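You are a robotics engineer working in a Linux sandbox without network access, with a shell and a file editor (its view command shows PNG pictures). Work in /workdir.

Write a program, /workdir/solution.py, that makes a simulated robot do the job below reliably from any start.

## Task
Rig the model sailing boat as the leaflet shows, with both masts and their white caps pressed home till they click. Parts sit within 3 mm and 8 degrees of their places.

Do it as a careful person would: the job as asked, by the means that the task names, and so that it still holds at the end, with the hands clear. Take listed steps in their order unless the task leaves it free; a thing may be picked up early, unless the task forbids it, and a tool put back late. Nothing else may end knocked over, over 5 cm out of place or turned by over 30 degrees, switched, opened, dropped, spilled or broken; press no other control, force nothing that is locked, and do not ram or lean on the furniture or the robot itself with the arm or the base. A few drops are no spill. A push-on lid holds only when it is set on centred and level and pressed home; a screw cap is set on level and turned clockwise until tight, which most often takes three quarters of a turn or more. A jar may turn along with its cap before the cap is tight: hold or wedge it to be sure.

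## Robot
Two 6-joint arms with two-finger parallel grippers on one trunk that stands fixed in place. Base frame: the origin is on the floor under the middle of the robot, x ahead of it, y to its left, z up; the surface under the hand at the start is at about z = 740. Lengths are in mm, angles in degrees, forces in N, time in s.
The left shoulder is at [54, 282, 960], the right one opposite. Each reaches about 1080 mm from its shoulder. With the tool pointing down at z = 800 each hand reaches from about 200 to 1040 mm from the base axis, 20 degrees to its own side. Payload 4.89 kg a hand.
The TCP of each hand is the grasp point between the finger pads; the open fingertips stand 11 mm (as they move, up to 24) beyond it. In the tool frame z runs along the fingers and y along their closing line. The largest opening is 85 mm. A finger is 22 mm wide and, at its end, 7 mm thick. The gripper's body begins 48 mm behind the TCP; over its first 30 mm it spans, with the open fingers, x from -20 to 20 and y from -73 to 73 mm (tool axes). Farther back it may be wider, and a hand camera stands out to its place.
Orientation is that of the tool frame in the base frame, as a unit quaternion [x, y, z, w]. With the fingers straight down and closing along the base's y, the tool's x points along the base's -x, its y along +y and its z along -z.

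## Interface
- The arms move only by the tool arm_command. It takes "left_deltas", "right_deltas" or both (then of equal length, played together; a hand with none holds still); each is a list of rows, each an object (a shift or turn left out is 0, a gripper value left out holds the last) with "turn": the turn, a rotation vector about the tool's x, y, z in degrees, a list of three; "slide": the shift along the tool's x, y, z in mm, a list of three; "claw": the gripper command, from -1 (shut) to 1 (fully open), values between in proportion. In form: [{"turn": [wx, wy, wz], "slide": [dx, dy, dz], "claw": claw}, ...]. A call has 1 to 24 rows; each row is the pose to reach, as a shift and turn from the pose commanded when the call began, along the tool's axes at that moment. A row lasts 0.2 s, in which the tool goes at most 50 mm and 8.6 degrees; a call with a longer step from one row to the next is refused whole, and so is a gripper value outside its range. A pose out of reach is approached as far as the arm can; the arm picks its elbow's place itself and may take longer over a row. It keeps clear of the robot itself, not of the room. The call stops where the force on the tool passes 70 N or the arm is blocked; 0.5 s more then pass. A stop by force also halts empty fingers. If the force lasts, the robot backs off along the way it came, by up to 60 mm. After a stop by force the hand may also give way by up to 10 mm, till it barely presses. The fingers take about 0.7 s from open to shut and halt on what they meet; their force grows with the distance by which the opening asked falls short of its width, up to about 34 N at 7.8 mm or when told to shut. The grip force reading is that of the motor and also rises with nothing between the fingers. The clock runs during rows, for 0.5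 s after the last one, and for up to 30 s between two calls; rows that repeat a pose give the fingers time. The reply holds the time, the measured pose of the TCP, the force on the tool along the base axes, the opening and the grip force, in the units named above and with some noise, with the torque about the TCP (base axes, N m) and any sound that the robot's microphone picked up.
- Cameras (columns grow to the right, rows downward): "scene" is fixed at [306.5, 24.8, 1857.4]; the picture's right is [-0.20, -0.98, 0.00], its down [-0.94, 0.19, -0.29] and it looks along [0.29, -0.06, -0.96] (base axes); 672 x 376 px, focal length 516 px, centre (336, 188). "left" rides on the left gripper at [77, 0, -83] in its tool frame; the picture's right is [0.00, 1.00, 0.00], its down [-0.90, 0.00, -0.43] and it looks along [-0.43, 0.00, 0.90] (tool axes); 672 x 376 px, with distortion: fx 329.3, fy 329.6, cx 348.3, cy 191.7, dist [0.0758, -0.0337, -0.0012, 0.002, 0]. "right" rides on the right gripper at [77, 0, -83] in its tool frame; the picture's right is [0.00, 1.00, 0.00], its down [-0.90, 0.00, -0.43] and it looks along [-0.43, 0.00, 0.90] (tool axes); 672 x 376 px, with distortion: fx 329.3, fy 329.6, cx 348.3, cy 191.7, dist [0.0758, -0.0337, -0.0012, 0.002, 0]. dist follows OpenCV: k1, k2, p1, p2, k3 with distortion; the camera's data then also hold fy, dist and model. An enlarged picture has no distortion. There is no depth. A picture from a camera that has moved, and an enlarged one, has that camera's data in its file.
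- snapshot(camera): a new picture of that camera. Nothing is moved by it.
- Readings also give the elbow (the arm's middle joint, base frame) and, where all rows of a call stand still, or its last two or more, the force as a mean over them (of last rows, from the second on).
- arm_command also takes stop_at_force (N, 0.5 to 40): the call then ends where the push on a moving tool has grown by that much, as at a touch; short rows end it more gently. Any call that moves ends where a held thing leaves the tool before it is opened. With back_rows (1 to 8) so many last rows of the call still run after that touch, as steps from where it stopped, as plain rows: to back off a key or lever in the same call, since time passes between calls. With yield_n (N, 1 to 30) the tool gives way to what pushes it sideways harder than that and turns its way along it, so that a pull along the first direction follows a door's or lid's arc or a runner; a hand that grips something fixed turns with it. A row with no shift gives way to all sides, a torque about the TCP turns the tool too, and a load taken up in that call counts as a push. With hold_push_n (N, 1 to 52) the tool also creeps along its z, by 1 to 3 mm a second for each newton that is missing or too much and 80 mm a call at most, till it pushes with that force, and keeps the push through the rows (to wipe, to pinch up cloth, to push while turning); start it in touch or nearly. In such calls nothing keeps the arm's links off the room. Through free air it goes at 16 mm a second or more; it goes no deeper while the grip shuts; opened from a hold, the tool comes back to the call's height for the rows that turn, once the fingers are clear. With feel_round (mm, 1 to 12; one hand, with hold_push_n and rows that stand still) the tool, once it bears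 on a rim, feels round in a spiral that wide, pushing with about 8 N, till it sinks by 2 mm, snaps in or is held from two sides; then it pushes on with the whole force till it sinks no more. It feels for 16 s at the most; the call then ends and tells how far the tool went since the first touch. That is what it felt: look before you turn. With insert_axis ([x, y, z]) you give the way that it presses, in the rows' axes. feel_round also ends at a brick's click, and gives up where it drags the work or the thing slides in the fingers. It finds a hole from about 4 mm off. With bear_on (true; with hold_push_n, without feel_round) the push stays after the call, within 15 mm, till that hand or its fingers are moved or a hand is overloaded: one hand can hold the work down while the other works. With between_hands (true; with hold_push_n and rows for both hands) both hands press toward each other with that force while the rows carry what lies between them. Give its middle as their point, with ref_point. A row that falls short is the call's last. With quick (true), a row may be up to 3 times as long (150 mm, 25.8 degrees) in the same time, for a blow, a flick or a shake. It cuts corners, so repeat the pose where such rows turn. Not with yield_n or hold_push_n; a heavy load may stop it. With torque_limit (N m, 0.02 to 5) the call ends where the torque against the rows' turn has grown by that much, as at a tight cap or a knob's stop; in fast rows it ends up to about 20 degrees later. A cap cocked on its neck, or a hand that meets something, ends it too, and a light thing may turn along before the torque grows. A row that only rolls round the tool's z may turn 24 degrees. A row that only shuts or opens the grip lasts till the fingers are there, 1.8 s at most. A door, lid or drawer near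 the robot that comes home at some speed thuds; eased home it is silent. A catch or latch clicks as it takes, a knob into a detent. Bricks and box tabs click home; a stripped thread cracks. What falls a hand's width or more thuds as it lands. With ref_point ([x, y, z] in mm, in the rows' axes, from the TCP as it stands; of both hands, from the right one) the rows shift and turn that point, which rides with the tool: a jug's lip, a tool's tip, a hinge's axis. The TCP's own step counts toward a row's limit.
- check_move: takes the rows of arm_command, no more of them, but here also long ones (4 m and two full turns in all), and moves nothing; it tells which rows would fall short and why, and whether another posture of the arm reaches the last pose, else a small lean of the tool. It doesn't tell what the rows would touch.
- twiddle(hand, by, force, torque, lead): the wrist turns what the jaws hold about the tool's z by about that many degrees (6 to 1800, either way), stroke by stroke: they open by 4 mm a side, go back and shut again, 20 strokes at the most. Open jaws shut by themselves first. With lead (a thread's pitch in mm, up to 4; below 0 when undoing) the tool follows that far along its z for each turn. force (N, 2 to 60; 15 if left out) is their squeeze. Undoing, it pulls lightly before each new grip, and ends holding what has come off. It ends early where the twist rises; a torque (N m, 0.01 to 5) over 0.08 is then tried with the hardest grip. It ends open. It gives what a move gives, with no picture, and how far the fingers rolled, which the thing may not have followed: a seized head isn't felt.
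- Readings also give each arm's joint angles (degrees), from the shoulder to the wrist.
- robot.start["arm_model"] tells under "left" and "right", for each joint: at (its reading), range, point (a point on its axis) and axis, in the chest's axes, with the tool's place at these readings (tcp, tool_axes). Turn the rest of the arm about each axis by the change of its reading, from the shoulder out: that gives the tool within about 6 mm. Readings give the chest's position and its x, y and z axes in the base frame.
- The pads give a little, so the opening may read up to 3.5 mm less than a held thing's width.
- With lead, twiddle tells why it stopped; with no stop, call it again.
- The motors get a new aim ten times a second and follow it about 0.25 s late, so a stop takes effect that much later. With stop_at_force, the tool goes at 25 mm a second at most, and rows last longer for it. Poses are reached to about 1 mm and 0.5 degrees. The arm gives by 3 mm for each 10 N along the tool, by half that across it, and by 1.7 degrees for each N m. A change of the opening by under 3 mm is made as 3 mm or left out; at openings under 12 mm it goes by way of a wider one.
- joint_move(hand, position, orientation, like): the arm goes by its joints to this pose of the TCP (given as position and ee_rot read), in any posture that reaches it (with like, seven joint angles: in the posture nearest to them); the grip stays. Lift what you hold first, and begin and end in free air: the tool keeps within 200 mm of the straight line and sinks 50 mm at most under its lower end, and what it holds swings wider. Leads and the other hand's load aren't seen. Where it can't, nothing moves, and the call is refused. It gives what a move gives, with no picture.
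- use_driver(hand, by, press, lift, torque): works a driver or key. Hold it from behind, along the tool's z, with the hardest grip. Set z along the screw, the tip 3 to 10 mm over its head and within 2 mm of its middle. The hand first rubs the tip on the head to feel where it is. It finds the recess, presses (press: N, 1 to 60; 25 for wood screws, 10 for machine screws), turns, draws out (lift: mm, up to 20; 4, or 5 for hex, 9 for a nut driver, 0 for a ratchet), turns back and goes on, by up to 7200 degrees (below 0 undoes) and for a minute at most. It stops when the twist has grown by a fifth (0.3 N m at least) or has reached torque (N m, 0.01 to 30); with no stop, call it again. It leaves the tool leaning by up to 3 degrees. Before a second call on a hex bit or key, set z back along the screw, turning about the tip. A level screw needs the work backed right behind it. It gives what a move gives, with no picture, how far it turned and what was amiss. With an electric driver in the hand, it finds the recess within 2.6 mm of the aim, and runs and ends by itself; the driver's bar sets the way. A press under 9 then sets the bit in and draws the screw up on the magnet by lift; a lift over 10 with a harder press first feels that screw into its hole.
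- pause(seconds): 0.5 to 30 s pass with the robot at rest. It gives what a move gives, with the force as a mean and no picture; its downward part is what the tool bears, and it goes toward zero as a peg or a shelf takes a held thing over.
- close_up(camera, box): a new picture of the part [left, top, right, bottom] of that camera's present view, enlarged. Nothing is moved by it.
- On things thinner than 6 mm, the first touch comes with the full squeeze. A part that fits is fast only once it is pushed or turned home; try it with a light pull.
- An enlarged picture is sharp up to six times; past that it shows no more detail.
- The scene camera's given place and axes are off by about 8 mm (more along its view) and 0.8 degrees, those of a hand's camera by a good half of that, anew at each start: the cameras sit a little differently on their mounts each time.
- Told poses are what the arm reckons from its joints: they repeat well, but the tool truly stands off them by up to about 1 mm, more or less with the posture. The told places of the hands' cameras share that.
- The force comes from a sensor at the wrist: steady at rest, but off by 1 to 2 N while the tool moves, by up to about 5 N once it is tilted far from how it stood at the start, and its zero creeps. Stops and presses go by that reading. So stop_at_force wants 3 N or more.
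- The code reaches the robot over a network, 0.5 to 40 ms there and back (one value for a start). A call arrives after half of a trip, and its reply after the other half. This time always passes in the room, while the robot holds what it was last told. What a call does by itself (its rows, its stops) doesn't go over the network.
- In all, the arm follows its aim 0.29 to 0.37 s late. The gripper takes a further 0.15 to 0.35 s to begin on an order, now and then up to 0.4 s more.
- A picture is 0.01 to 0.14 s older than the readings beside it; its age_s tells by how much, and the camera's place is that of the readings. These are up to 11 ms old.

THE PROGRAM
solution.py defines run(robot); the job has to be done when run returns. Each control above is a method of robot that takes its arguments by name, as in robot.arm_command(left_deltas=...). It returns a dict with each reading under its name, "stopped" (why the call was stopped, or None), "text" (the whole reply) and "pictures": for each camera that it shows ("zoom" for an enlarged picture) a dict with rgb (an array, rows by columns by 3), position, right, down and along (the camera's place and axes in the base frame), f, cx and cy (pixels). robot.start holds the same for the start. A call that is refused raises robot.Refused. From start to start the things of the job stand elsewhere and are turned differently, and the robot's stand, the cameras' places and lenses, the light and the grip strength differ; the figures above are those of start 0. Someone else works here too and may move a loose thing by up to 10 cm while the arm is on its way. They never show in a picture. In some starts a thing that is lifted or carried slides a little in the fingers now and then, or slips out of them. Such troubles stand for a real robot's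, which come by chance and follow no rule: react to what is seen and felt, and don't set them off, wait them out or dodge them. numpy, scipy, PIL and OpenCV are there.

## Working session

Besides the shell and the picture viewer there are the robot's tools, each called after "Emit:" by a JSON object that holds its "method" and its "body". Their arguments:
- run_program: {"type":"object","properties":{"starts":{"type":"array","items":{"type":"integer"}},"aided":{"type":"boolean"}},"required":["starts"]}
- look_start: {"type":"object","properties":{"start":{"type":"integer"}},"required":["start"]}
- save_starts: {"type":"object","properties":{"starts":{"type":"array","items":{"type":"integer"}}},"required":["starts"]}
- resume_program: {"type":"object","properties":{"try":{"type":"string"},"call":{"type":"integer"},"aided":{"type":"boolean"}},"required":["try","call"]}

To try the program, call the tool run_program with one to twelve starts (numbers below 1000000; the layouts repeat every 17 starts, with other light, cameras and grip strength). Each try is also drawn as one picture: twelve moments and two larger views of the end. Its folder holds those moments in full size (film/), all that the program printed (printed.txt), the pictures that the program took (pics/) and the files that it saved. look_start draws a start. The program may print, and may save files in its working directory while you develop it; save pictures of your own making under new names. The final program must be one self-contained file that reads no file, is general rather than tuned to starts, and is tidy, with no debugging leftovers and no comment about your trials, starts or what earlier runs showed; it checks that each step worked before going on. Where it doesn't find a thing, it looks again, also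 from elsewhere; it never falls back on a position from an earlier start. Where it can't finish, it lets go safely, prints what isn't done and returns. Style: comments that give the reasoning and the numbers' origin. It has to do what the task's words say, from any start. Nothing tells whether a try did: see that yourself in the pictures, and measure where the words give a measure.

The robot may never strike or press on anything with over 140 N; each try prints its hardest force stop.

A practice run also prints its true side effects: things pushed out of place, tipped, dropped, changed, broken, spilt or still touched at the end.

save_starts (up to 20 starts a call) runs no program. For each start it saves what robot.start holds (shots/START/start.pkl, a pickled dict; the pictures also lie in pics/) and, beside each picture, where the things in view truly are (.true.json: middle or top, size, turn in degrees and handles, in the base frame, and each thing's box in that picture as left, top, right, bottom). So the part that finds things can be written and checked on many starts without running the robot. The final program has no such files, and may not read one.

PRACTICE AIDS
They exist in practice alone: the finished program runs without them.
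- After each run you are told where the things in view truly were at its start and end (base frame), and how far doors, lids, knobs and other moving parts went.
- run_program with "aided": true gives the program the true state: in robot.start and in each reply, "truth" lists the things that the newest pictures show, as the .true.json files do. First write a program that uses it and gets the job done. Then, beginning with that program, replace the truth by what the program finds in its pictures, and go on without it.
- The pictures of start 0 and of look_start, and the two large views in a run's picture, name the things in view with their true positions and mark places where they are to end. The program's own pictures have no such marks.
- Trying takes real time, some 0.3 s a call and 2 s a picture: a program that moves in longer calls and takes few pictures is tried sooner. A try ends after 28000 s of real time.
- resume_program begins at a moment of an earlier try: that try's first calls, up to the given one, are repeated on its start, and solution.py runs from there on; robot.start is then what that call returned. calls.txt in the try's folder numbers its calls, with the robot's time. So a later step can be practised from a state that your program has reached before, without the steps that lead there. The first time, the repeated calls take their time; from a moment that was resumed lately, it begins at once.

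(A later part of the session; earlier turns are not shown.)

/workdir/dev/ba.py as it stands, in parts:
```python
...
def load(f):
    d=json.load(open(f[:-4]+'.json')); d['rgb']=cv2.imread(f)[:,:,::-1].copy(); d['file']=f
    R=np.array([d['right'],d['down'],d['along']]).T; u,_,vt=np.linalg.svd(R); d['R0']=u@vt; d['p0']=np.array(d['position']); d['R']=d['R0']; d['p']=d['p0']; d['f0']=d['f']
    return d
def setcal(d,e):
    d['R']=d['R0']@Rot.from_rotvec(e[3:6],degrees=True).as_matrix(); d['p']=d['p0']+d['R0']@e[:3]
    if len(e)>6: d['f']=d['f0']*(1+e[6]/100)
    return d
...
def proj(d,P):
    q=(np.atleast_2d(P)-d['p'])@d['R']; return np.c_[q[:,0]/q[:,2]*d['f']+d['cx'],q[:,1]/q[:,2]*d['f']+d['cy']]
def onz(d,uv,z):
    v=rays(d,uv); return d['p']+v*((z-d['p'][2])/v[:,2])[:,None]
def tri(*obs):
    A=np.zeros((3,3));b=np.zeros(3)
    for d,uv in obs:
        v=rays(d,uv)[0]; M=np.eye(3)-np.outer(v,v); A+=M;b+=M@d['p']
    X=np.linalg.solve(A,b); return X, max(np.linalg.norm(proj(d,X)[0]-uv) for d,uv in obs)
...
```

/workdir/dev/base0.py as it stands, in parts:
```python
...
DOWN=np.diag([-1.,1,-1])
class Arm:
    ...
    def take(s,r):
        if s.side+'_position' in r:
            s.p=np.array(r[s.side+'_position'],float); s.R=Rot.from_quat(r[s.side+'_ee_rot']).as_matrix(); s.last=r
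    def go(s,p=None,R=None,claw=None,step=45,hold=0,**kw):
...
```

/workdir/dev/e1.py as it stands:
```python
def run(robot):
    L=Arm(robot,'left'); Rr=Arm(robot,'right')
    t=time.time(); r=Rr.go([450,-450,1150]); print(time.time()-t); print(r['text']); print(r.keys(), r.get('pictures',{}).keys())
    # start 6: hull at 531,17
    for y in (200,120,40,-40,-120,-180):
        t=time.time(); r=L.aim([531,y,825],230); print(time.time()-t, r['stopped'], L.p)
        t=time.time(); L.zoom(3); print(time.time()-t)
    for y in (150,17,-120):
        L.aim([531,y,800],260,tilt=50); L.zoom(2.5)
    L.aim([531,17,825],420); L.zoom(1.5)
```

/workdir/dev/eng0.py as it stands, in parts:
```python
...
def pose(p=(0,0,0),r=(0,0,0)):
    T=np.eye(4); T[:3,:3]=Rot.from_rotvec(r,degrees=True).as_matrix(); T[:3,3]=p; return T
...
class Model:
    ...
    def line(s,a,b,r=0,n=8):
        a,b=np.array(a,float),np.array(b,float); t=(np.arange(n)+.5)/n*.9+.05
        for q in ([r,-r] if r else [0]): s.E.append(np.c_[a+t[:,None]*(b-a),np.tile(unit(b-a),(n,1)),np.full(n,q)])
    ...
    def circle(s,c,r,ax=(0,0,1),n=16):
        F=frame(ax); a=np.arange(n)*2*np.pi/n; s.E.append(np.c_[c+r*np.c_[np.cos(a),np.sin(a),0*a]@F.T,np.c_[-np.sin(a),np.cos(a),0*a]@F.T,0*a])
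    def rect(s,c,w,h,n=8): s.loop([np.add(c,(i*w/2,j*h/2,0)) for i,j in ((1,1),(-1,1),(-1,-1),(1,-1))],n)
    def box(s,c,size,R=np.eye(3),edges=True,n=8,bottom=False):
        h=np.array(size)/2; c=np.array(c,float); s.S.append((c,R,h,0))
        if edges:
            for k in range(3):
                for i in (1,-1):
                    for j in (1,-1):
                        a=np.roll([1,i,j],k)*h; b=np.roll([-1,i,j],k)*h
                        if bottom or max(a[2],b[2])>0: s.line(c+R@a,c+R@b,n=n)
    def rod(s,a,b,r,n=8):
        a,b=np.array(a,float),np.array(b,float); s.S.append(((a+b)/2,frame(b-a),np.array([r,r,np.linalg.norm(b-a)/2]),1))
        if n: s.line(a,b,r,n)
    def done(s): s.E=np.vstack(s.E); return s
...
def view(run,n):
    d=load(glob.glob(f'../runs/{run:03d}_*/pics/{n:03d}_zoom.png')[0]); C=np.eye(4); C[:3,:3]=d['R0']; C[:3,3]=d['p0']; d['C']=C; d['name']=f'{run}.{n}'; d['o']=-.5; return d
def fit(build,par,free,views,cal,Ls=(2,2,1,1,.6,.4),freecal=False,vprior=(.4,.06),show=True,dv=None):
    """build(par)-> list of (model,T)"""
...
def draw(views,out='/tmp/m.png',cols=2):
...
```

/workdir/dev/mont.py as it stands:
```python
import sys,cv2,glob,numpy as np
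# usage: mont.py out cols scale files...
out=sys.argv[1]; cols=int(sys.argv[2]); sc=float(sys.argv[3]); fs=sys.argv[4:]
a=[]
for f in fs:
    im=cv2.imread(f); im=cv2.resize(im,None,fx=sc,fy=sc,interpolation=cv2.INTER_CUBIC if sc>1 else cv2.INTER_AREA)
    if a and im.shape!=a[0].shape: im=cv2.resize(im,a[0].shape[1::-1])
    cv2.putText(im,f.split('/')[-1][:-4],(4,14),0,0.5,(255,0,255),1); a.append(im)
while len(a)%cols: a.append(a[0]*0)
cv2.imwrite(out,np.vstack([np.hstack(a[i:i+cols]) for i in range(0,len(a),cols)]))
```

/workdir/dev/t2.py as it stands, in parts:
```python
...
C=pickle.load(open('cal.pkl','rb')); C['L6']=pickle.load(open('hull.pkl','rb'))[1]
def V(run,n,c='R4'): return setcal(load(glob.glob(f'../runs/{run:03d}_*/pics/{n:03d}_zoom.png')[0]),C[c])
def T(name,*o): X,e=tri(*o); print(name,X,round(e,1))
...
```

```bash
cd /workdir/dev; cat > mm.py <<'E'
from eng0 import *
C=pickle.load(open('cal.pkl','rb')); calL=pickle.load(open('hull.pkl','rb'))[1]
def Tp(p,k,R0=np.eye(3)):
    T=pose([p[k+c] for c in 'xyz'],[p[k+c] for c in 'abc']); T[:3,:3]=T[:3,:3]@R0; return T
def mast(p,k):
    m=Model(); top=p[k+'top']; R=pose(r=(0,0,p['fa']))[:3,:3]
    m.box((0,0,-p['fl']/2),(p['fw'],p['fw'],p['fl']),R,n=6,bottom=True); m.rod((0,0,0),(0,0,p['ch']),p['cr'],n=4); m.circle((0,0,0),p['cr'])
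    m.rod((0,0,14),(0,0,top),p['r'],n=20); m.circle((0,0,top),p['r']); m.rod((0,0,top),(0,0,top+p['pl']-1),p['pr'],n=4); m.circle((0,0,top+p['pl']),2)
    for y in (p['sy'],):
        Q=[(6,y,p[k+'tack']),(p[k+'cx'],y,p[k+'cz']),(p[k+'px'],y,p[k+'pz']),(6,y,p[k+'thr'])]
        for a,b in zip(Q,Q[1:]): m.line(a,b,n=16)
        for j in '12': m.line((6,y,p[k+'s'+j]),(p[k+'cx'],y,p[k+'t'+j]),n=12)
    return m.done()
def oar(p):
    m=Model(); m.box((0,0,p['hh']/2),(p['hw'],p['hw'],p['hh']),bottom=True); a=np.radians(p['oa']); d=np.array([-np.cos(a),0,-np.sin(a)]); u=np.array([-np.sin(a),0,np.cos(a)]); c=np.array([0,0,p['oz0']])
    m.rod(c+d*p['o0'],c+d*p['o1'],p['or'],n=20); m.circle(c+d*p['o0'],p['or'],d)
    for y in (1,-1):
        Q=[c+d*s+u*w+[0,y*p['bt'],0] for s,w in ((p['b0'],p['w0']),(p['b1'],p['w1']),(p['b2'],p['w2']),(p['b2'],-p['w2']),(p['b1'],-p['w1']),(p['b0'],-p['w0']))]
        for a,b in zip(Q,Q[1:]): m.line(a,b)
    m.box(c+d*(p['b1']+p['b2'])/2,(p['b2']-p['b1'],2*p['bt'],2*p['w2']),np.c_[d,[0,-1,0],u],edges=False)
    return m.done()
def cap(p):
    m=Model(); m.rod((0,0,0),(0,0,p['kh1']),p['kr'],n=6); m.circle((0,0,0),p['kr'],n=24); m.circle((0,0,p['kh1']),p['kr'],n=24); m.circle((0,0,p['kh']),p['kr2'],n=24); return m.done()
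def b(p):
    m=Model(); m.box((p['Px'],p['Py'],740+4),(p['Pl'],p['Pw'],8),n=24); m.box((p['Sx'],p['Sy'],740+4),(p['Sl'],p['Sw'],8))
    for k in '123':
        m.box((p['H'+k],p['Hy'],(748+p['Hz'])/2),(p['Hw'],p['Hw'],p['Hz']-748))
        if k!='3': m.rect((p['H'+k],p['Hy'],p['Hz']),p['Hi'],p['Hi'],5)
    d=np.array([.883,.469,0]); Rm=np.c_[[-.469,.883,0],np.cross(-d,[-.469,.883,0]),-d]
    u,_,vt=np.linalg.svd(Rm)
    return [(m.done(),np.eye(4)),(mast(p,'F'),Tp(p,'f_',np.c_[[-1,0,0],[0,0,-1],[0,-1,0]])),(mast(p,'M'),Tp(p,'m_',u@vt)),(oar(p),Tp(p,'o_',pose(r=(0,0,-90))[:3,:3])),(cap(p),pose((p['kx'],p['ky'],740)))]
P=dict(fa=-32,fl=28,fw=10,ch=12,cr=7,r=6,pl=10,pr=3,sy=-.6,Ftop=136,Ftack=30,Fcx=82,Fcz=35,Fpx=95,Fpz=133,Fthr=105,Fs1=46,Fs2=64.5,Ft1=60,Ft2=79,Mtop=166,Mtack=30,Mcx=128,Mcz=39,Mpx=145,Mpz=165,Mthr=135,Ms1=49,Ms2=73,Mt1=72,Mt2=96,
 f_x=524.8,f_y=-80.5,f_z=747,f_a=0,f_b=0,f_c=0,m_x=989,m_y=-279,m_z=747,m_a=0,m_b=0,m_c=0,o_x=570,o_y=-335,o_z=780,o_a=-2,o_b=0,o_c=0,
 hh=36,hw=16,oa=12,oz0=23,o0=-28,o1=80,bt=1.5,b0=70,b1=94,b2=130,w0=4,w1=11,w2=10,kr=9,kh1=12,kh=17,kr2=4,kx=470,ky=-227,Px=690,Py=-323.5,Pl=296,Pw=70,Sx=618,Sy=-248,Sl=42,Sw=60,H1=820,H2=680,H3=570,Hy=-335,Hz=780,Hw=31,Hi=11.4)
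P['or']=4
if __name__=='__main__':
    V=[view(6,n) for n in (2,4,7,9,12,14,17,19,22,24,26,29,31,33)]
    poses=[k for k in P if k[1:2]=='_']+['kx','ky','Px','Py','Pl','Pw','Sx','Sy','Sl','Sw','H1','H2','H3','Hy','Hz']
    P,cal,dv=fit(b,P,poses,V,C['R4'],Ls=(4,4,3,3,2,2,1.5),freecal=True)
    P,cal,dv=fit(b,P,[k for k in P if k not in ('fl','sy')],V,cal,Ls=(2,2,1.5,1.5,1,1,.6,.6,.4),freecal=True,dv=dv)
    draw([V[i] for i in (0,2,6,7,10,11,12,13)]); pickle.dump((P,cal,dv),open('mast.pkl','wb'))
E
python3 mm.py
```

```text
res 0.29 0.17 0.27 0.24 0.26 0.42 0.66 0.49 0.26 0.43 0.51 0.35 0.26 0.35
cal [-0.25 -2.66  0.2   0.1  -0.49  0.36]
f_x=525.79, f_y=-80.48, f_z=746.31, f_a=0.21, f_b=-0.72, f_c=-0.33, m_x=988.78, m_y=-278.55, m_z=746.29, m_a=-3.04, m_b=0.78, m_c=0.31, o_x=568.59, o_y=-335.55, o_z=779.36, o_a=-2.74, o_b=3.30, o_c=-0.74, kx=470.83, ky=-227.21, Px=692.23, Py=-325.31, Pl=292.81, Pw=69.88, Sx=620.66, Sy=-250.25, Sl=39.85, Sw=59.86, H1=820.61, H2=680.39, H3=569.82, Hy=-335.49, Hz=780.33
res 0.05 0.04 0.06 0.05 0.03 0.04 0.05 0.06 0.07 0.09 0.14 0.11 0.08 0.16
cal [ 0.29 -1.57  0.48  0.26 -0.58  0.36]
fa=-29.17?, fw=10.13, ch=12.00?, cr=7.46, r=5.99, pl=9.87, pr=2.85, Ftop=135.09, Ftack=28.11, Fcx=81.91, Fcz=34.03, Fpx=95.24, Fpz=131.38, Fthr=103.92, Fs1=44.94, Fs2=63.52, Ft1=58.76, Ft2=77.18, Mtop=163.75, Mtack=26.75, Mcx=124.84, Mcz=32.70, Mpx=145.19, Mpz=159.85, Mthr=132.19, Ms1=48.19, Ms2=72.38, Mt1=66.14, Mt2=90.14, f_x=525.51, f_y=-81.50, f_z=748.01, f_a=0.66, f_b=-0.57, f_c=-0.08, m_x=984.66, m_y=-277.20, m_z=749.05, m_a=-4.16, m_b=0.11, m_c=1.33, o_x=570.20, o_y=-334.70, o_z=781.53, o_a=-1.59, o_b=0.19, o_c=0.04, hh=34.82, hw=15.61, oa=13.04, oz0=21.10, o0=-28.01, o1=80.00?, bt=1.28, b0=69.98?, b1=92.08?, b2=130.00, w0=4.06?, w1=12.05, w2=10.95, kr=9.03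, kh1=14.07, kh=19.65, kr2=4.33, kx=470.79, ky=-226.83, Px=692.26, Py=-325.15, Pl=291.53, Pw=69.91, Sx=620.88, Sy=-250.15, Sl=39.95, Sw=59.72, H1=820.34, H2=680.33, H3=570.12, Hy=-335.17, Hz=780.64, Hw=29.81, Hi=10.76, or=3.97
```

View /tmp/m.png

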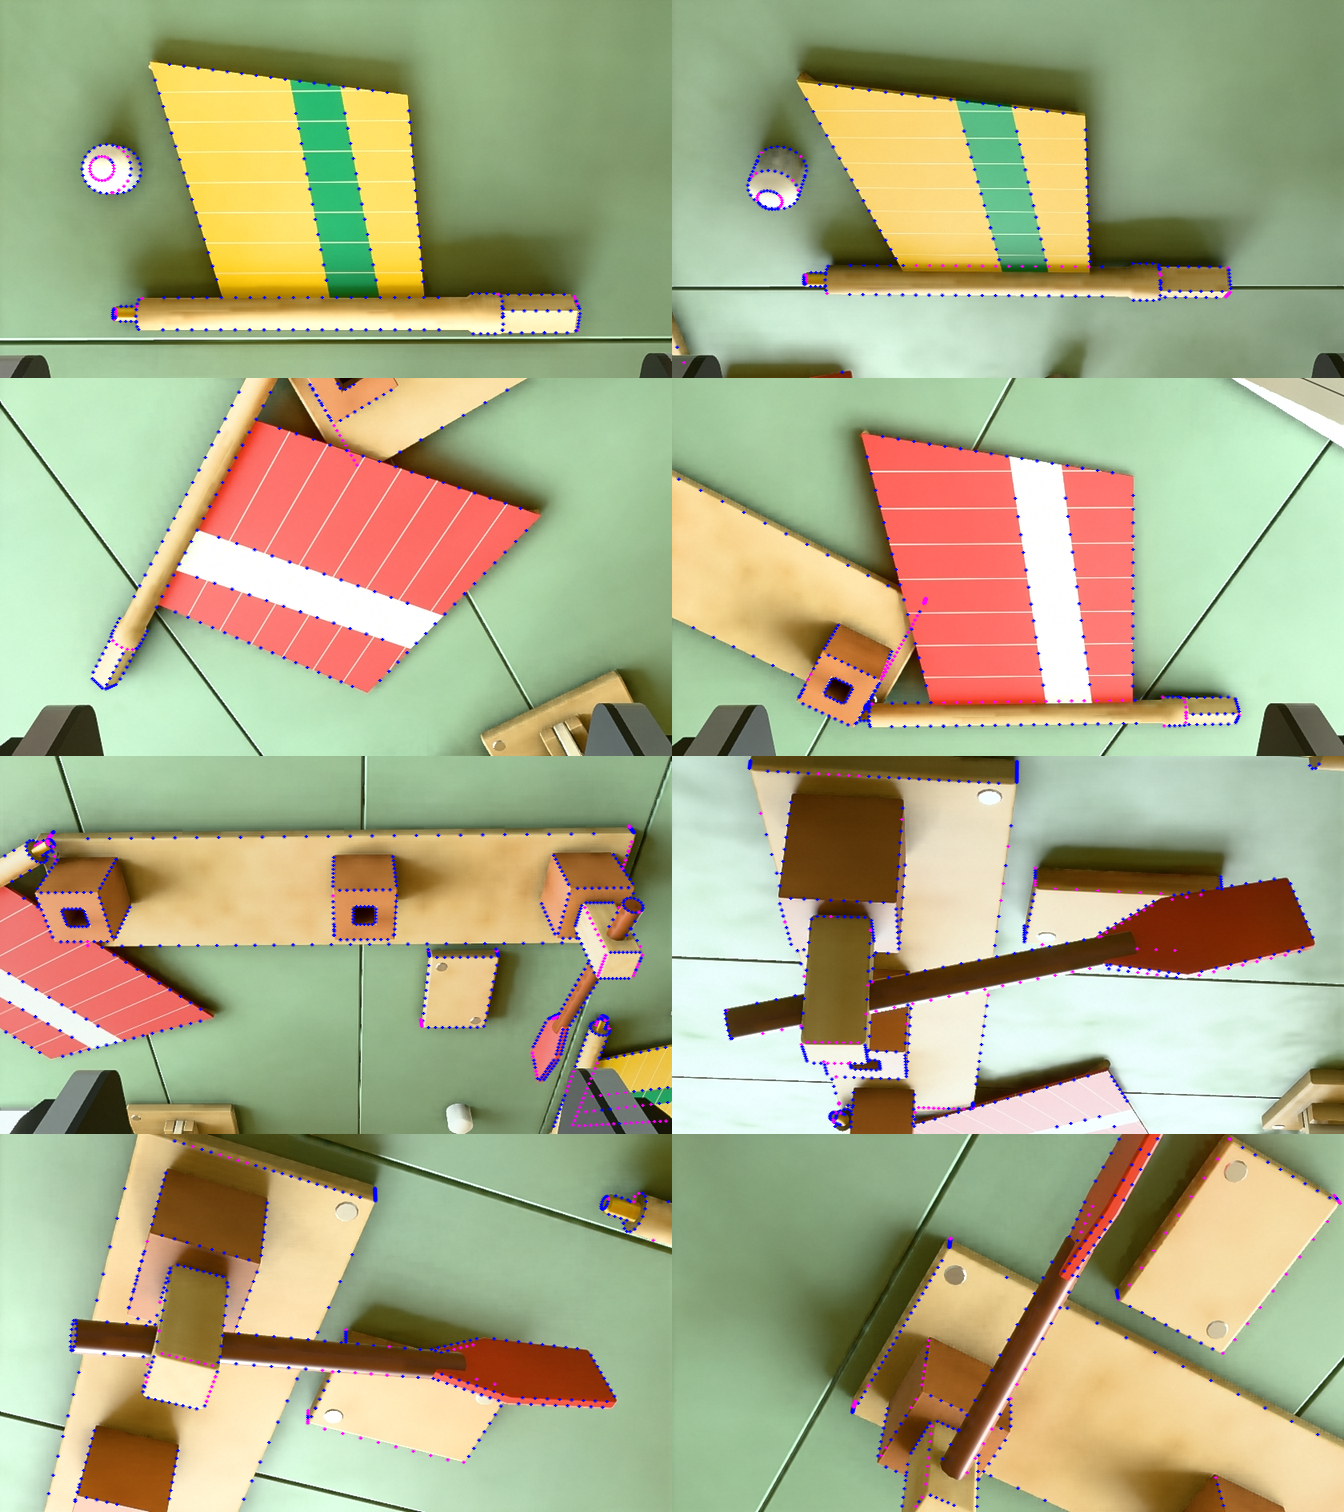

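```bash
cd /workdir/dev; cat > e5.py <<'E'
def run(robot):
    np.set_printoptions(precision=2,suppress=True)
    L=Arm(robot,'left'); Rr=Arm(robot,'right')
    def show(t,r): print(t,r['time_s'],r['stopped'],L.p,Rot.from_matrix(L.R@DOWN.T).as_rotvec(degrees=True),r['left_contact_force'],r['left_opening'])
    def raw(rows,**k):
        r=robot.arm_command(left_deltas=rows,**k); L.take(r); return r
    show('go',L.go([380,150,800],DOWN))
    for i in range(2): r=robot.pause(seconds=0.5); L.take(r); show('pause',r)
    show('zero',raw([{}]))
    for d in (0.3,0.3,0.3,-1,5,-5,20,-20):
        show(('x',d),raw([{'slide':[d,0,0]}]))
    r=robot.pause(seconds=0.5); L.take(r); show('pause',r)
    for d in (0.3,0.3,-0.6,10,-10): show(('y',d),raw([{'slide':[0,d,0]}]))
    for d in (0.3,0.3,-0.6): show(('rz',d),raw([{'turn':[0,0,d]}]))
    for d in (0.3,0.3,-0.6): show(('ry',d),raw([{'turn':[0,d,0]}]))
    for c in (-1,-0.5,0,1):
        L.go([380,150,790],DOWN,claw=c,hold=6)
        L.go([380,150,772])
        r=raw([{'slide':[0,0,1.0*(i+1)]} for i in range(24)],stop_at_force=4); show(('touch',c),r)
        if c==-1: print(r['text'])
        r=robot.pause(seconds=0.5); L.take(r); show('pause',r)
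        show('zero',raw([{}]))
        for i in range(2): show('in',raw([{'slide':[0,0,1]}]))
        show('up',raw([{'slide':[0,0,-10]}]))
    L.go([380,150,800],DOWN,claw=-1,hold=5)
    r=raw([{'slide':[0,0,25*(i+1)]} for i in range(2)],stop_at_force=5); show('fast touch',r); print(r['text'][:300])
    show('up',raw([{'slide':[0,0,-10]}]))
    r=raw([{}]*10,hold_push_n=20); show('push',r); print(r['text'])
    show('up',raw([{'slide':[0,0,-10]}]))
E
cat base0.py e5.py > ../solution.py
```

```text
(no output)
```

Emit:
{"method": "run_program", "body": {"starts": [6]}}

```text
start 6: the program ran to its end; ended at 74 s after 61 calls; force stops 1, the hardest at 70 N; side effects: none; picture: runs/008_start6/film.png
truly, at the start (base frame, mm): model boat hull middle [531.0, 17.0, 790.0], turned -90.0 degrees; hiking pole middle [716.0, 400.0, 763.0], turned -90.0 degrees; hiking pole middle [716.0, 368.0, 763.0], turned -90.0 degrees; hiking pole middle [716.0, 336.0, 763.0], turned -90.0 degrees; hiking pole middle [716.0, 304.0, 763.0], turned -90.0 degrees; hiking pole middle [716.0, 272.0, 763.0], turned -90.0 degrees; hiking pole middle [702.0, 236.0, 763.0], turned -87.0 degrees; thwart middle [765.0, 151.0, 761.0], turned -90.0 degrees; thwart middle [765.0, 95.0, 761.0], turned -90.0 degrees; thwart middle [766.0, 38.0, 761.0], turned -91.0 degrees; water keg middle [667.0, -7.0, 758.0], turned -11.0 degrees; water keg middle [669.0, -73.0, 758.0], turned 162.0 degrees; name board middle [765.0, -165.0, 764.0], turned -90.0 degrees; steering oar middle [520.0, -384.0, 782.0], turned -90.0 degrees; mainsail middle [734.0, -373.0, 851.0], turned -90.0 degrees; foresail middle [606.0, -395.0, 837.0], turned -90.0 degrees
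truly, at the end (base frame, mm): model boat hull middle [531.0, 17.0, 790.0], turned -90.0 degrees; hiking pole middle [716.0, 400.0, 763.0], turned -90.0 degrees; hiking pole middle [716.0, 368.0, 763.0], turned -90.0 degrees; hiking pole middle [716.0, 336.0, 763.0], turned -90.0 degrees; hiking pole middle [716.0, 304.0, 763.0], turned -90.0 degrees; hiking pole middle [716.0, 272.0, 763.0], turned -90.0 degrees; hiking pole middle [702.0, 236.0, 763.0], turned -87.0 degrees; thwart middle [765.0, 151.0, 761.0], turned -90.0 degrees; thwart middle [765.0, 95.0, 761.0], turned -90.0 degrees; thwart middle [766.0, 38.0, 761.0], turned -91.0 degrees; water keg middle [667.0, -7.0, 758.0], turned -11.0 degrees; water keg middle [669.0, -73.0, 758.0], turned 162.0 degrees; name board middle [765.0, -165.0, 764.0], turned -90.0 degrees; steering oar middle [520.0, -384.0, 782.0], turned -90.0 degrees; mainsail middle [734.0, -373.0, 851.0], turned -90.0 degrees; foresail middle [606.0, -395.0, 837.0], turned -90.0 degrees
on the tool changed by as much as was asked; the commanded pose now lies on the row's line, as far along as the tool got [380.9 149.5 750.4] [ 0.   -0.11  0.  ] [0.2, -0.5, 1.7] 85.3
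pause 62.8 None [381.  149.5 750.5] [ 0.   -0.11  0.  ] [0.3, -0.1, 1.3] 85.3
zero 63.6 None [381.  149.5 750.5] [ 0.   -0.11  0.  ] [0.2, -0.1, 1.4] 85.3
in 64.5 None [381.  149.5 750.4] [ 0.   -0.11  0.  ] [-0.4, 0.0, 4.1] 85.3
in 65.4 None [381.  149.5 750.3] [0. 0. 0.] [-0.7, 0.6, 7.1] 85.3
up 66.3 None [381.  149.8 758.3] [-0.11 -0.11  0.  ] [-0.2, 0.7, 0.4] 85.3
fast touch 70.6 stopped in row 2 (left hand): the force on the tool changed by as much as was asked; the commanded pose now lies on the row's line, as far along as the tool got [380.  150.  763.7] [0.23 0.   0.  ] [0.0, 0.4, 0.4] 0.0
time_s: 70.6
left_position: [380.0, 150.0, 763.7]
left_ee_rot: [0.0, 1.0, 0.002, 0.0]
left_contact_force: [0.0, 0.4, 0.4]
left_ft_torque: [-0.08, -0.06, 0.02]
left_opening: 0.0
left_finger_force: 33.2
left_joint angles: [21.6, 18.6, 0.0, 137.1, 155.7, 90.2, 21.6]
left_elbow: [183.0, 364.0, 1363.1]
r
up 71.4 None [379.2 150.5 773.6] [ 0.23 -0.11  0.  ] [-0.2, -0.1, -0.1] 0.0
push 72.7 stopped in row 4 (left hand): the force on the tool passed its limit at 70 N (the readings are from after the stop); the commanded pose is now the measured one [379.8 150.6 763.4] [ 0.23 -0.11  0.  ] [0.3, 0.7, 1.9] 0.0
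time_s: 72.7
left_position: [379.8, 150.6, 763.4]
left_ee_rot: [0.0, 1.0, 0.002, 0.001]
left_contact_force: [0.3, 0.7, 1.9]
left_mean force: [-0.48, 0.11, 2.18]
left_ft_torque: [-0.02, 0.04, 0.0]
left_opening: 0.0
left_finger_force: 32.9
left_joint angles: [21.5, 18.6, 0.0, 137.2, 155.7, 90.2, 21.5]
left_elbow: [183.0, 364.0, 1363.0]
right_position: [685.0, -320.0, 1073.0]
right_ee_rot: [0.0, 1.0, 0.0, 0.0]
right_contact_force: [-0.9, -0.3, 0.4]
right_mean force: [-0.97, -0.25, -0.29]
right_ft_torque: [0.05, -0.14, -0.01]
right_opening: 85.3
right_finger_force: 0.0
right_joint angles: [-3.1, 17.8, 0.0, 79.5, 97.3, 90.0, -3.1]
right_elbow: [190.0, -420.0, 1365.0]
left joints allow a turn about the tool's z of: [190.0, -150.0]
chest position: [0.0, 0.0, 959.9]
chest axes: [[1.0, 0.0, 0.0], [0.0, 1.0, 0.0], [0.0, 0.0, 1.0]]
stops so far: 1, the hardest at 70 N
stopped in row 4 (left hand): the force on the tool passed its limit at 70 N (the readings are from after the stop); the commanded pose is now the measured one
up 73.5 None [379.5 150.4 773.4] [ 0.23 -0.11  0.  ] [0.5, -0.1, -0.2] 0.0
```

```bash
cd /workdir; grep -v -E "^(right|chest|left_(joint|elbow|ee))" runs/008_start6/printed.txt
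```

```text
go 2.3 None [380.4 149.6 799.9] [0.11 0.   0.  ] [0.3, 0.0, 1.8] 85.3
pause 3.3 None [380.5 149.9 800.1] [0.   0.11 0.  ] [-0.2, -0.1, 2.1] 85.3
pause 4.3 None [380.5 149.9 800.1] [0.   0.11 0.  ] [0.4, 0.0, 2.0] 85.3
zero 5.2 None [380.4 149.9 800.1] [0.   0.11 0.  ] [0.1, 0.1, 2.1] 85.3
('x', 0.3) 6.1 None [380.4 149.9 800.1] [0.   0.11 0.  ] [0.0, 0.0, 1.9] 85.3
('x', 0.3) 6.9 None [380.5 149.9 800.1] [0.   0.11 0.  ] [0.1, 0.2, 1.9] 85.3
('x', 0.3) 7.8 None [379.3 150.  800.3] [0.   0.11 0.  ] [1.0, 0.1, 0.7] 85.3
('x', -1) 8.7 None [380.3 149.9 800. ] [0.   0.11 0.  ] [0.8, -0.1, 0.4] 85.3
('x', 5) 9.6 None [375.6 149.7 800. ] [0. 0. 0.] [0.9, 0.3, 0.1] 85.3
('x', -5) 10.4 None [381.  149.9 799.9] [0.   0.11 0.  ] [-0.7, -0.5, 0.3] 85.3
('x', 20) 11.3 None [360.6 149.5 799.8] [0. 0. 0.] [-0.2, 0.1, 1.3] 85.3
('x', -20) 12.2 None [380.5 149.9 800.3] [0.   0.11 0.  ] [-0.2, -0.3, 0.1] 85.3
pause 13.2 None [380.3 149.9 800.3] [0.   0.11 0.  ] [-0.7, -0.1, -0.1] 85.3
('y', 0.3) 14.0 None [380.3 149.9 800.3] [0.   0.11 0.  ] [-0.5, -0.4, 0.0] 85.3
('y', 0.3) 14.9 None [380.3 149.9 800.3] [0.   0.11 0.  ] [-0.4, -0.4, 0.1] 85.3
('y', -0.6) 15.8 None [380.3 149.9 800.3] [0.   0.11 0.  ] [-0.4, -0.1, 0.0] 85.3
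('y', 10) 16.7 None [380.2 159.7 800.3] [0. 0. 0.] [0.3, 0.6, -0.3] 85.3
('y', -10) 17.5 None [379.9 150.3 800.3] [0.11 0.11 0.  ] [0.2, 1.3, 1.0] 85.3
('rz', 0.3) 18.4 None [381.1 150.5 800.3] [ 0.    0.11 -0.46] [0.5, -0.1, 1.6] 85.3
('rz', 0.3) 19.3 None [381.  150.5 800.3] [ 0.    0.11 -0.46] [0.8, 0.1, 1.3] 85.3
('rz', -0.6) 20.1 None [381.  150.5 800.3] [0.   0.11 0.  ] [0.8, 0.3, 1.1] 85.3
('ry', 0.3) 21.0 None [381.  150.5 800.3] [0.   0.11 0.  ] [0.7, 0.3, 1.1] 85.3
('ry', 0.3) 21.9 None [380.2 150.1 800.1] [0.   0.57 0.  ] [0.2, 0.6, -0.4] 85.3
('ry', -0.6) 22.8 None [380.  150.1 800.1] [0.   0.11 0.  ] [-0.7, 0.7, 0.2] 85.3
('touch', -1) 28.4 stopped in row 11 (left hand): the force on the tool changed by as much as was asked; the commanded pose now lies on the row's line, as far along as the tool got [380.2 149.9 763.6] [0.   0.11 0.  ] [0.0, -0.2, 2.2] 0.0
time_s: 28.4
left_position: [380.2, 149.9, 763.6]
left_contact_force: [0.0, -0.2, 2.2]
left_ft_torque: [0.01, -0.04, 0.01]
left_opening: 0.0
left_finger_force: 31.9
left joints allow a turn about the tool's z of: [190.0, -150.0]
stopped in row 11 (left hand): the force on the tool changed by as much as was asked; the commanded pose now lies on the row's line, as far along as the tool got
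pause 29.4 None [380.1 150.  763.6] [0.   0.11 0.  ] [0.0, -0.1, 1.7] 0.0
zero 30.2 None [380.1 150.  763.6] [0.   0.11 0.  ] [-0.3, -0.2, 1.7] 0.0
in 31.1 None [380.2 149.9 763.5] [0.   0.11 0.  ] [-0.5, 0.3, 4.4] 0.0
in 32.0 None [380.2 149.9 763.5] [0.   0.11 0.  ] [-1.3, 0.7, 7.6] 0.0
up 32.9 None [380.  149.8 771.4] [0. 0. 0.] [-0.6, -0.5, 0.2] 0.0
('touch', -0.5) 38.6 stopped in row 11 (left hand): the force on the tool changed by as much as was asked; the commanded pose now lies on the row's line, as far along as the tool got [380.  149.6 763.7] [0.   0.11 0.  ] [0.0, 0.1, 1.4] 20.8
pause 39.6 None [380.  149.6 763.8] [0. 0. 0.] [0.0, 0.0, 1.1] 20.8
zero 40.5 None [380.  149.6 763.8] [0. 0. 0.] [-0.3, 0.1, 1.1] 20.8
in 41.3 None [380.  149.6 763.7] [0. 0. 0.] [-0.7, 0.4, 3.9] 20.8
in 42.2 None [380.  149.6 763.7] [0. 0. 0.] [-1.1, 1.1, 6.6] 20.8
up 43.1 None [380.3 149.6 771.7] [0. 0. 0.] [-0.3, 0.2, 0.4] 20.8
('touch', 0) 49.0 stopped in row 13 (left hand): the force on the tool changed by as much as was asked; the commanded pose now lies on the row's line, as far along as the tool got [380.3 149.7 761.5] [0. 0. 0.] [0.3, 0.2, 1.5] 42.8
pause 50.1 None [380.3 149.7 761.6] [0. 0. 0.] [0.3, 0.3, 1.3] 42.8
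zero 50.9 None [380.3 149.7 761.6] [0. 0. 0.] [0.3, 0.2, 1.2] 42.8
in 51.8 None [380.3 149.6 761.5] [0. 0. 0.] [-0.1, 0.6, 4.0] 42.8
in 52.7 None [380.3 149.6 761.5] [0. 0. 0.] [-0.7, 0.9, 7.1] 43.3
up 53.5 None [379.2 149.7 769.9] [0. 0. 0.] [0.8, -0.4, 1.1] 42.8
('touch', 1) 61.8 stopped in row 24 (left hand): the force on the tool changed by as much as was asked; the commanded pose now lies on the row's line, as far along as the tool got [380.9 149.5 750.4] [ 0.   -0.11  0.  ] [0.2, -0.5, 1.7] 85.3
pause 62.8 None [381.  149.5 750.5] [ 0.   -0.11  0.  ] [0.3, -0.1, 1.3] 85.3
zero 63.6 None [381.  149.5 750.5] [ 0.   -0.11  0.  ] [0.2, -0.1, 1.4] 85.3
in 64.5 None [381.  149.5 750.4] [ 0.   -0.11  0.  ] [-0.4, 0.0, 4.1] 85.3
in 65.4 None [381.  149.5 750.3] [0. 0. 0.] [-0.7, 0.6, 7.1] 85.3
up 66.3 None [381.  149.8 758.3] [-0.11 -0.11  0.  ] [-0.2, 0.7, 0.4] 85.3
fast touch 70.6 stopped in row 2 (left hand): the force on the tool changed by as much as was asked; the commanded pose now lies on the row's line, as far along as the tool got [380.  150.  763.7] [0.23 0.   0.  ] [0.0, 0.4, 0.4] 0.0
time_s: 70.6
left_position: [380.0, 150.0, 763.7]
left_contact_force: [0.0, 0.4, 0.4]
left_ft_torque: [-0.08, -0.06, 0.02]
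left_opening: 0.0
left_finger_force: 33.2
r
up 71.4 None [379.2 150.5 773.6] [ 0.23 -0.11  0.  ] [-0.2, -0.1, -0.1] 0.0
push 72.7 stopped in row 4 (left hand): the force on the tool passed its limit at 70 N (the readings are from after the stop); the commanded pose is now the measured one [379.8 150.6 763.4] [ 0.23 -0.11  0.  ] [0.3, 0.7, 1.9] 0.0
time_s: 72.7
left_position: [379.8, 150.6, 763.4]
left_contact_force: [0.3, 0.7, 1.9]
left_mean force: [-0.48, 0.11, 2.18]
left_ft_torque: [-0.02, 0.04, 0.0]
left_opening: 0.0
left_finger_force: 32.9
left joints allow a turn about the tool's z of: [190.0, -150.0]
stops so far: 1, the hardest at 70 N
stopped in row 4 (left hand): the force on the tool passed its limit at 70 N (the readings are from after the stop); the commanded pose is now the measured one
up 73.5 None [379.5 150.4 773.4] [ 0.23 -0.11  0.  ] [0.5, -0.1, -0.2] 0.0
```

```bash
cd /workdir/dev; cat > t3.py <<'E'
from ba import *
np.set_printoptions(precision=1,suppress=True,linewidth=150)
C=pickle.load(open('cal.pkl','rb')); C['L6']=pickle.load(open('hull.pkl','rb'))[1]; C['R4']=pickle.load(open('mast.pkl','rb'))[1]
def V(run,n,c='R4'): return setcal(load(glob.glob(f'../runs/{run:03d}_*/pics/{n:03d}_zoom.png')[0]),C[c])
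def T(name,*o): X,e=tri(*o); print(name,X,round(e,1))
a=V(7,3);b=V(7,5)
print('leaflet bottom',onz(b,[(166,116),(497,114)],744), onz(a,[(184,35),(474,177)],744))
T('bl',(a,(184,37)),(b,(166,116))); T('br',(a,(474,178)),(b,(497,116)))
T('L',(a,(263,348)),(b,(340,352))); T('T',(a,(268,350)),(b,(496,357)))
print('tray',onz(b,[(139,18),(134,88),(507,17)],748))
# rectified side views of the left gripper (plane y=230)
out=[]
for n,dy in ((9,0),(12,0),(14,0),(27,0),(31,0),(34,0)):
    d=V(7,n); k=2.5; X,Z=np.meshgrid(np.arange(-120,120,1/k),np.arange(40,-200,-1/k)); P=np.c_[600+X.ravel(),230+0*X.ravel(),1000-Z.ravel()]
    u=proj(d,P).astype(np.float32).reshape(*X.shape,2); im=cv2.remap(d['rgb'][:,:,::-1],u[...,0],u[...,1],cv2.INTER_CUBIC); im=(255*(im/255.)**.6).astype(np.uint8)
    for g in range(-120,120,20): cv2.line(im,(int((g+120)*k),0),(int((g+120)*k),600),(255,0,255),1); cv2.putText(im,str(g),(int((g+120)*k),10),0,.35,(255,0,0))
    for g in range(-200,40,20): cv2.line(im,(0,int((40-g)*k)),(600,int((40-g)*k)),(255,0,255),1); cv2.putText(im,str(g),(0,int((40-g)*k)),0,.35,(255,0,0))
    out.append(im)
cv2.imwrite('/tmp/m.png',np.vstack([np.hstack(out[:3]),np.hstack(out[3:])]))
a=V(5,48,'R6');b=V(5,50,'R6'); print('board',onz(a,[(107,188),(604,215)],780),onz(a,[(125,156),(585,246)],758),onz(a,[(90,38),(90,362)],748))
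T('rail',(a,(125,156)),(b,(109,131)))
E
python3 t3.py; sed -i 's/^P=dict(r0=.*/P=dict(r0=8.9,r1=11.1,r=11,r2=10.2,z1=8.5,z2=11.5,xa=668.3,ya=-7,xb=670.3,yb=-73,z=757.5)/' mp.py; cp /tmp/m.png /tmp/m2.png; python3 mp.py | tail -3
```

```text
leaflet bottom [[ 892.4 -126.9  744. ]
 [ 894.3  299.   744. ]] [[ 895.5 -123.2  744. ]
 [ 889.6  295.   744. ]]
bl [ 889.  -120.6  756. ] 2.7
br [893.9 298.2 744.2] 2.3
L [1119.4   95.5  945.9] 1.9
T [-542.1 -416.6 1782. ] 11.0
tray [[ 772.3 -117.1  748. ]
 [ 851.8 -151.8  748. ]
 [ 776.   277.6  748. ]]
board [[ 762.2 -219.5  780. ]
 [ 767.7 -110.9  780. ]] [[ 754.8 -219.2  758. ]
 [ 775.5 -111.   758. ]] [[ 726.  -229.4  748. ]
 [ 804.6 -229.1  748. ]]
rail [ 754.7 -219.4  757.1] 0.6
res 0.13 0.10 0.21 0.21
cal [ 1.58 -0.99 -6.3  -0.2  -0.19 -0.07]
r0=9.50, r1=11.12, r=10.96, r2=10.89, z1=8.66, z2=12.29, xa=668.82, ya=-7.40, xb=671.14, yb=-72.80, z=758.21?
```

View /tmp/m2.png

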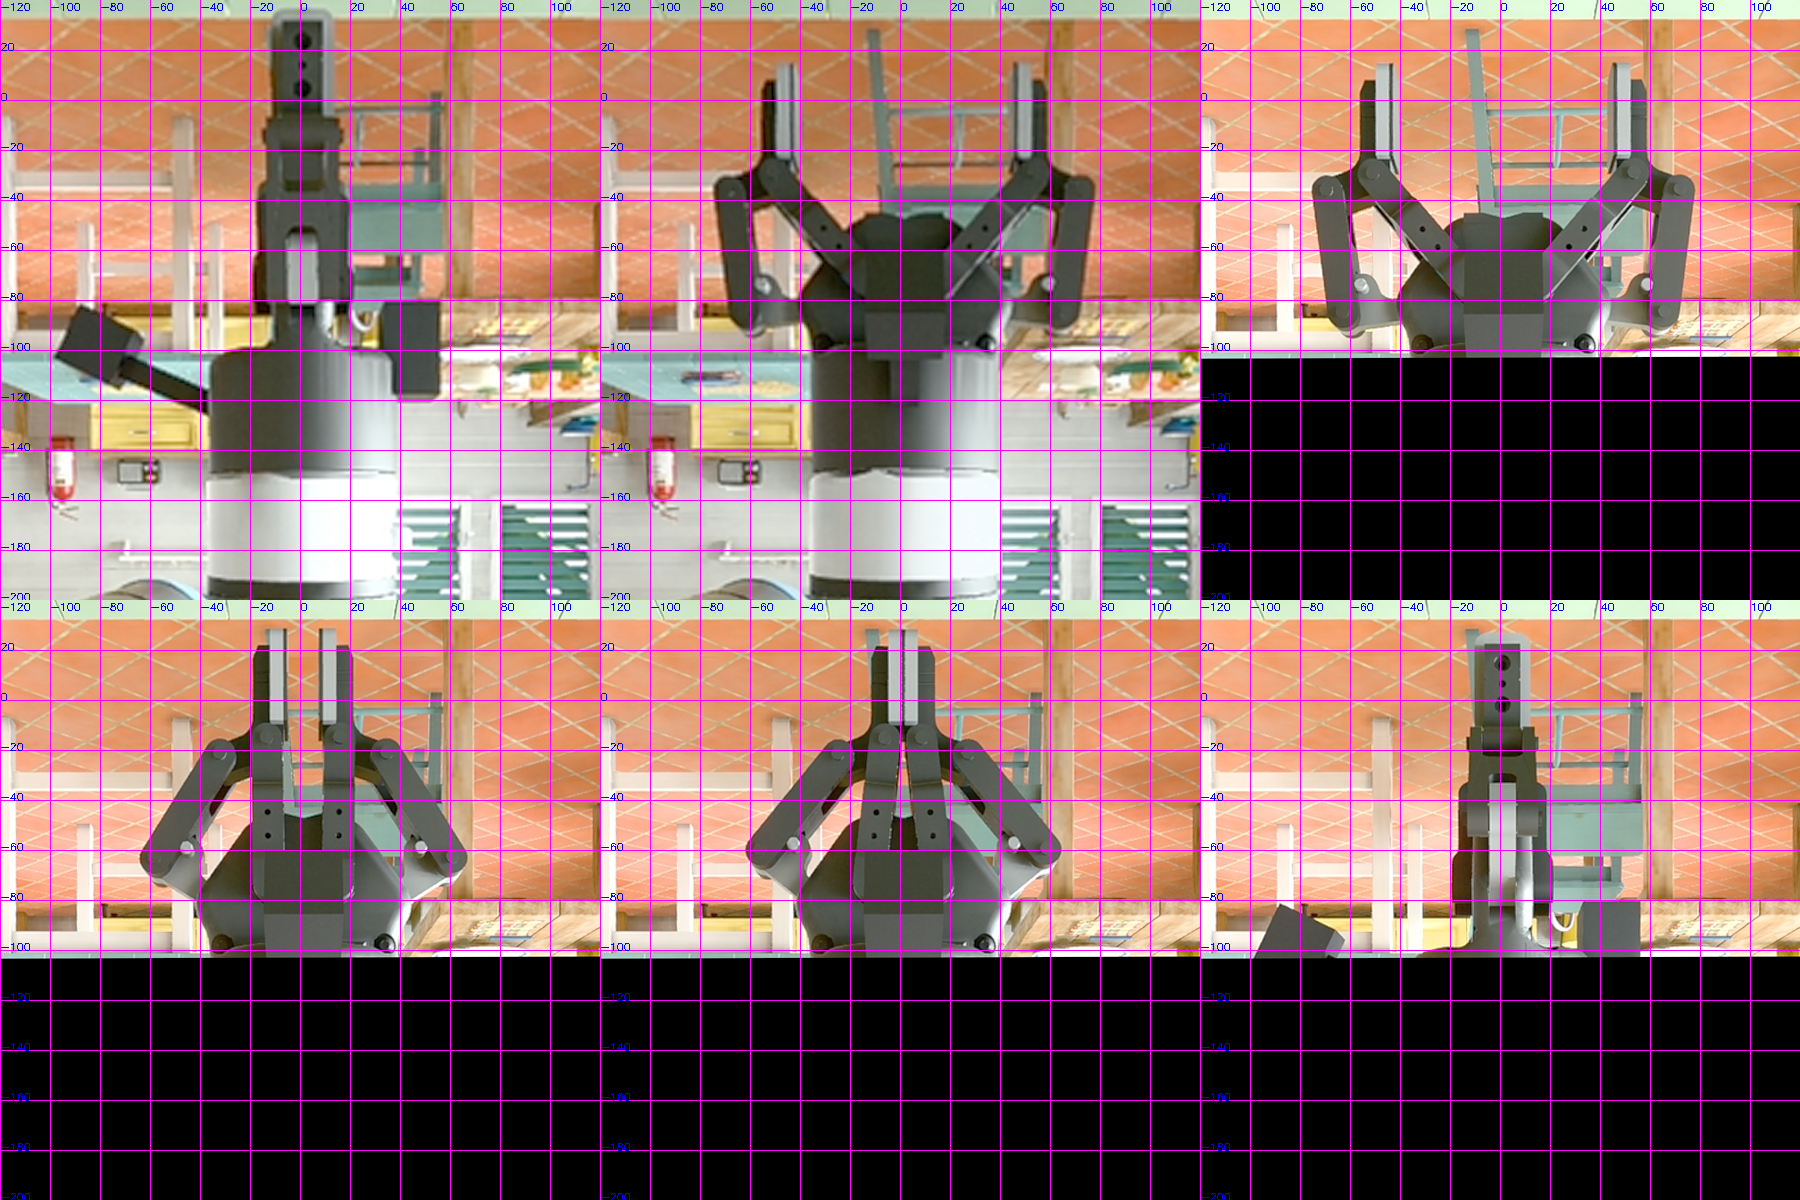

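```bash
mkdir -p /workdir/src; cd /workdir
cat > src/a_geometry.py <<'E'
"""Rig the model sailing boat as its leaflet shows.

The program holds a measured 3-D model of the hull, of the fixtures the kit lies on and of every
part.  It finds them by fitting these models to the hand cameras' pictures, plans each pick and
place against the same models, lines a held part up with its place in one picture that shows both,
lowers it by feel and looks again to see that it sits.  Lengths are in mm, angles in degrees.
"""
import itertools

import cv2
import numpy as np
from scipy.spatial.transform import Rotation

X, Y, Z = np.eye(3)
TABLE = 740.0                           # height of the table top, from the task
DOWN = np.diag([-1.0, 1.0, -1.0])       # tool axes with the fingers straight down


class Trouble(Exception):
    """A step did not work out; the caller looks again and tries anew."""


# ---------------------------------------------------------------------------- geometry

def norm(v):
    return np.linalg.norm(v, axis=-1)


def unit(v):
    v = np.asarray(v, float)
    return v / np.maximum(norm(v), 1e-9)[..., None]


def turn(vector):
    """Rotation matrix (or a stack of them) of a rotation vector."""
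    return Rotation.from_rotvec(np.asarray(vector, float), degrees=True).as_matrix()


def turn_of(R):
    return Rotation.from_matrix(R).as_rotvec(degrees=True)


def pose(p=(0, 0, 0), R=np.eye(3)):
    """4 x 4 pose (or a stack of them) from a position and axes."""
    p, R = np.asarray(p, float), np.asarray(R, float)
    T = np.zeros(np.broadcast_shapes(p.shape[:-1], R.shape[:-2]) + (4, 4))
    T[..., :3, :3], T[..., :3, 3], T[..., 3, 3] = R, p, 1
    return T


def spot(x, y, z, yaw=0.0):
    return pose((x, y, z), turn(yaw * Z))


def inverse(T):
    return np.linalg.inv(T)


def apply(T, points):
    """Points (n x 3) carried by a pose, or by each of a stack of poses."""
    return np.asarray(points, float) @ np.swapaxes(T[..., :3, :3], -1, -2) + T[..., None, :3, 3]


def shifted(T, by):
    return pose(T[..., :3, 3] + by, T[..., :3, :3])


def axes_along(z):
    """Some right-handed axes whose third is z."""
    z = unit(z)
    x = unit(np.cross(Y if abs(z[1]) < 0.9 else X, z))
    return np.column_stack([x, np.cross(z, x), z])


def swing(a, b):
    """Rotation vector of the shortest turn that takes direction a to direction b."""
    axis = np.cross(a, b)
    return unit(axis) * np.degrees(np.arctan2(norm(axis), np.sum(a * b, -1)))[..., None]


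def angle(a, b):
    return np.degrees(np.arccos(np.clip(np.sum(unit(a) * unit(b), -1), -1, 1)))


def steps(a, b, size):
    """Evenly spaced values from a to b, both included, at most size apart."""
    return np.linspace(a, b, int(np.ceil(np.linalg.norm(np.subtract(b, a)) / size - 1e-9)) + 1)
E
cat > dev/survey0.py <<'E'
import pickle
exec(open('/dev/null').read())
def look_pose(cam,target,yaw):
    al=unit(np.subtract(target,cam)); R0=turn(yaw*Z)@turn(25.5*Y)@DOWN
    R=turn(swing(-Z,al))@R0
    return np.asarray(cam,float)-R@[77,0,-83.],R
def run(robot):
    A={s:Arm(robot,s) for s in ('left','right')}; out=[]
    def shoot(a,box):
        p=robot.close_up(camera=a.side,box=box)['pictures']['zoom']
        out.append(dict({k:v for k,v in p.items() if k!='rgb'},side=a.side,tool=pose(a.p,a.R),opening=a.last[a.side+'_opening']))
    for s,sg in (('left',1),('right',-1)):
        A[s].go([A[s].p[0],A[s].p[1],1130],claw=-0.9); A[s].go([380,sg*540,1150],turn(sg*20*Z)@DOWN)
    for s,sg in (('right',-1),('left',1)):
        a=A[s]
        for x,y,yaw in ((560,480,-90),(820,400,-90),(760,110,-110),(500,130,0)):
            p,R=look_pose([x,sg*y,1220],[x+(40 if yaw==0 else 0),sg*y,740],sg*yaw); r=a.go(p,R,hold=1)
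            print(s,np.round(a.p-p,1),r['stopped'])
            for box in ([0,0,356,199],[316,0,672,199],[0,177,356,376],[316,177,672,376]): shoot(a,box)
        a.go([380,sg*540,1150],turn(sg*20*Z)@DOWN)
    pickle.dump(out,open('views.pkl','wb'))
E
cat src/a_geometry.py dev/base0.py dev/survey0.py > solution.py
```

```text
(no output)
```

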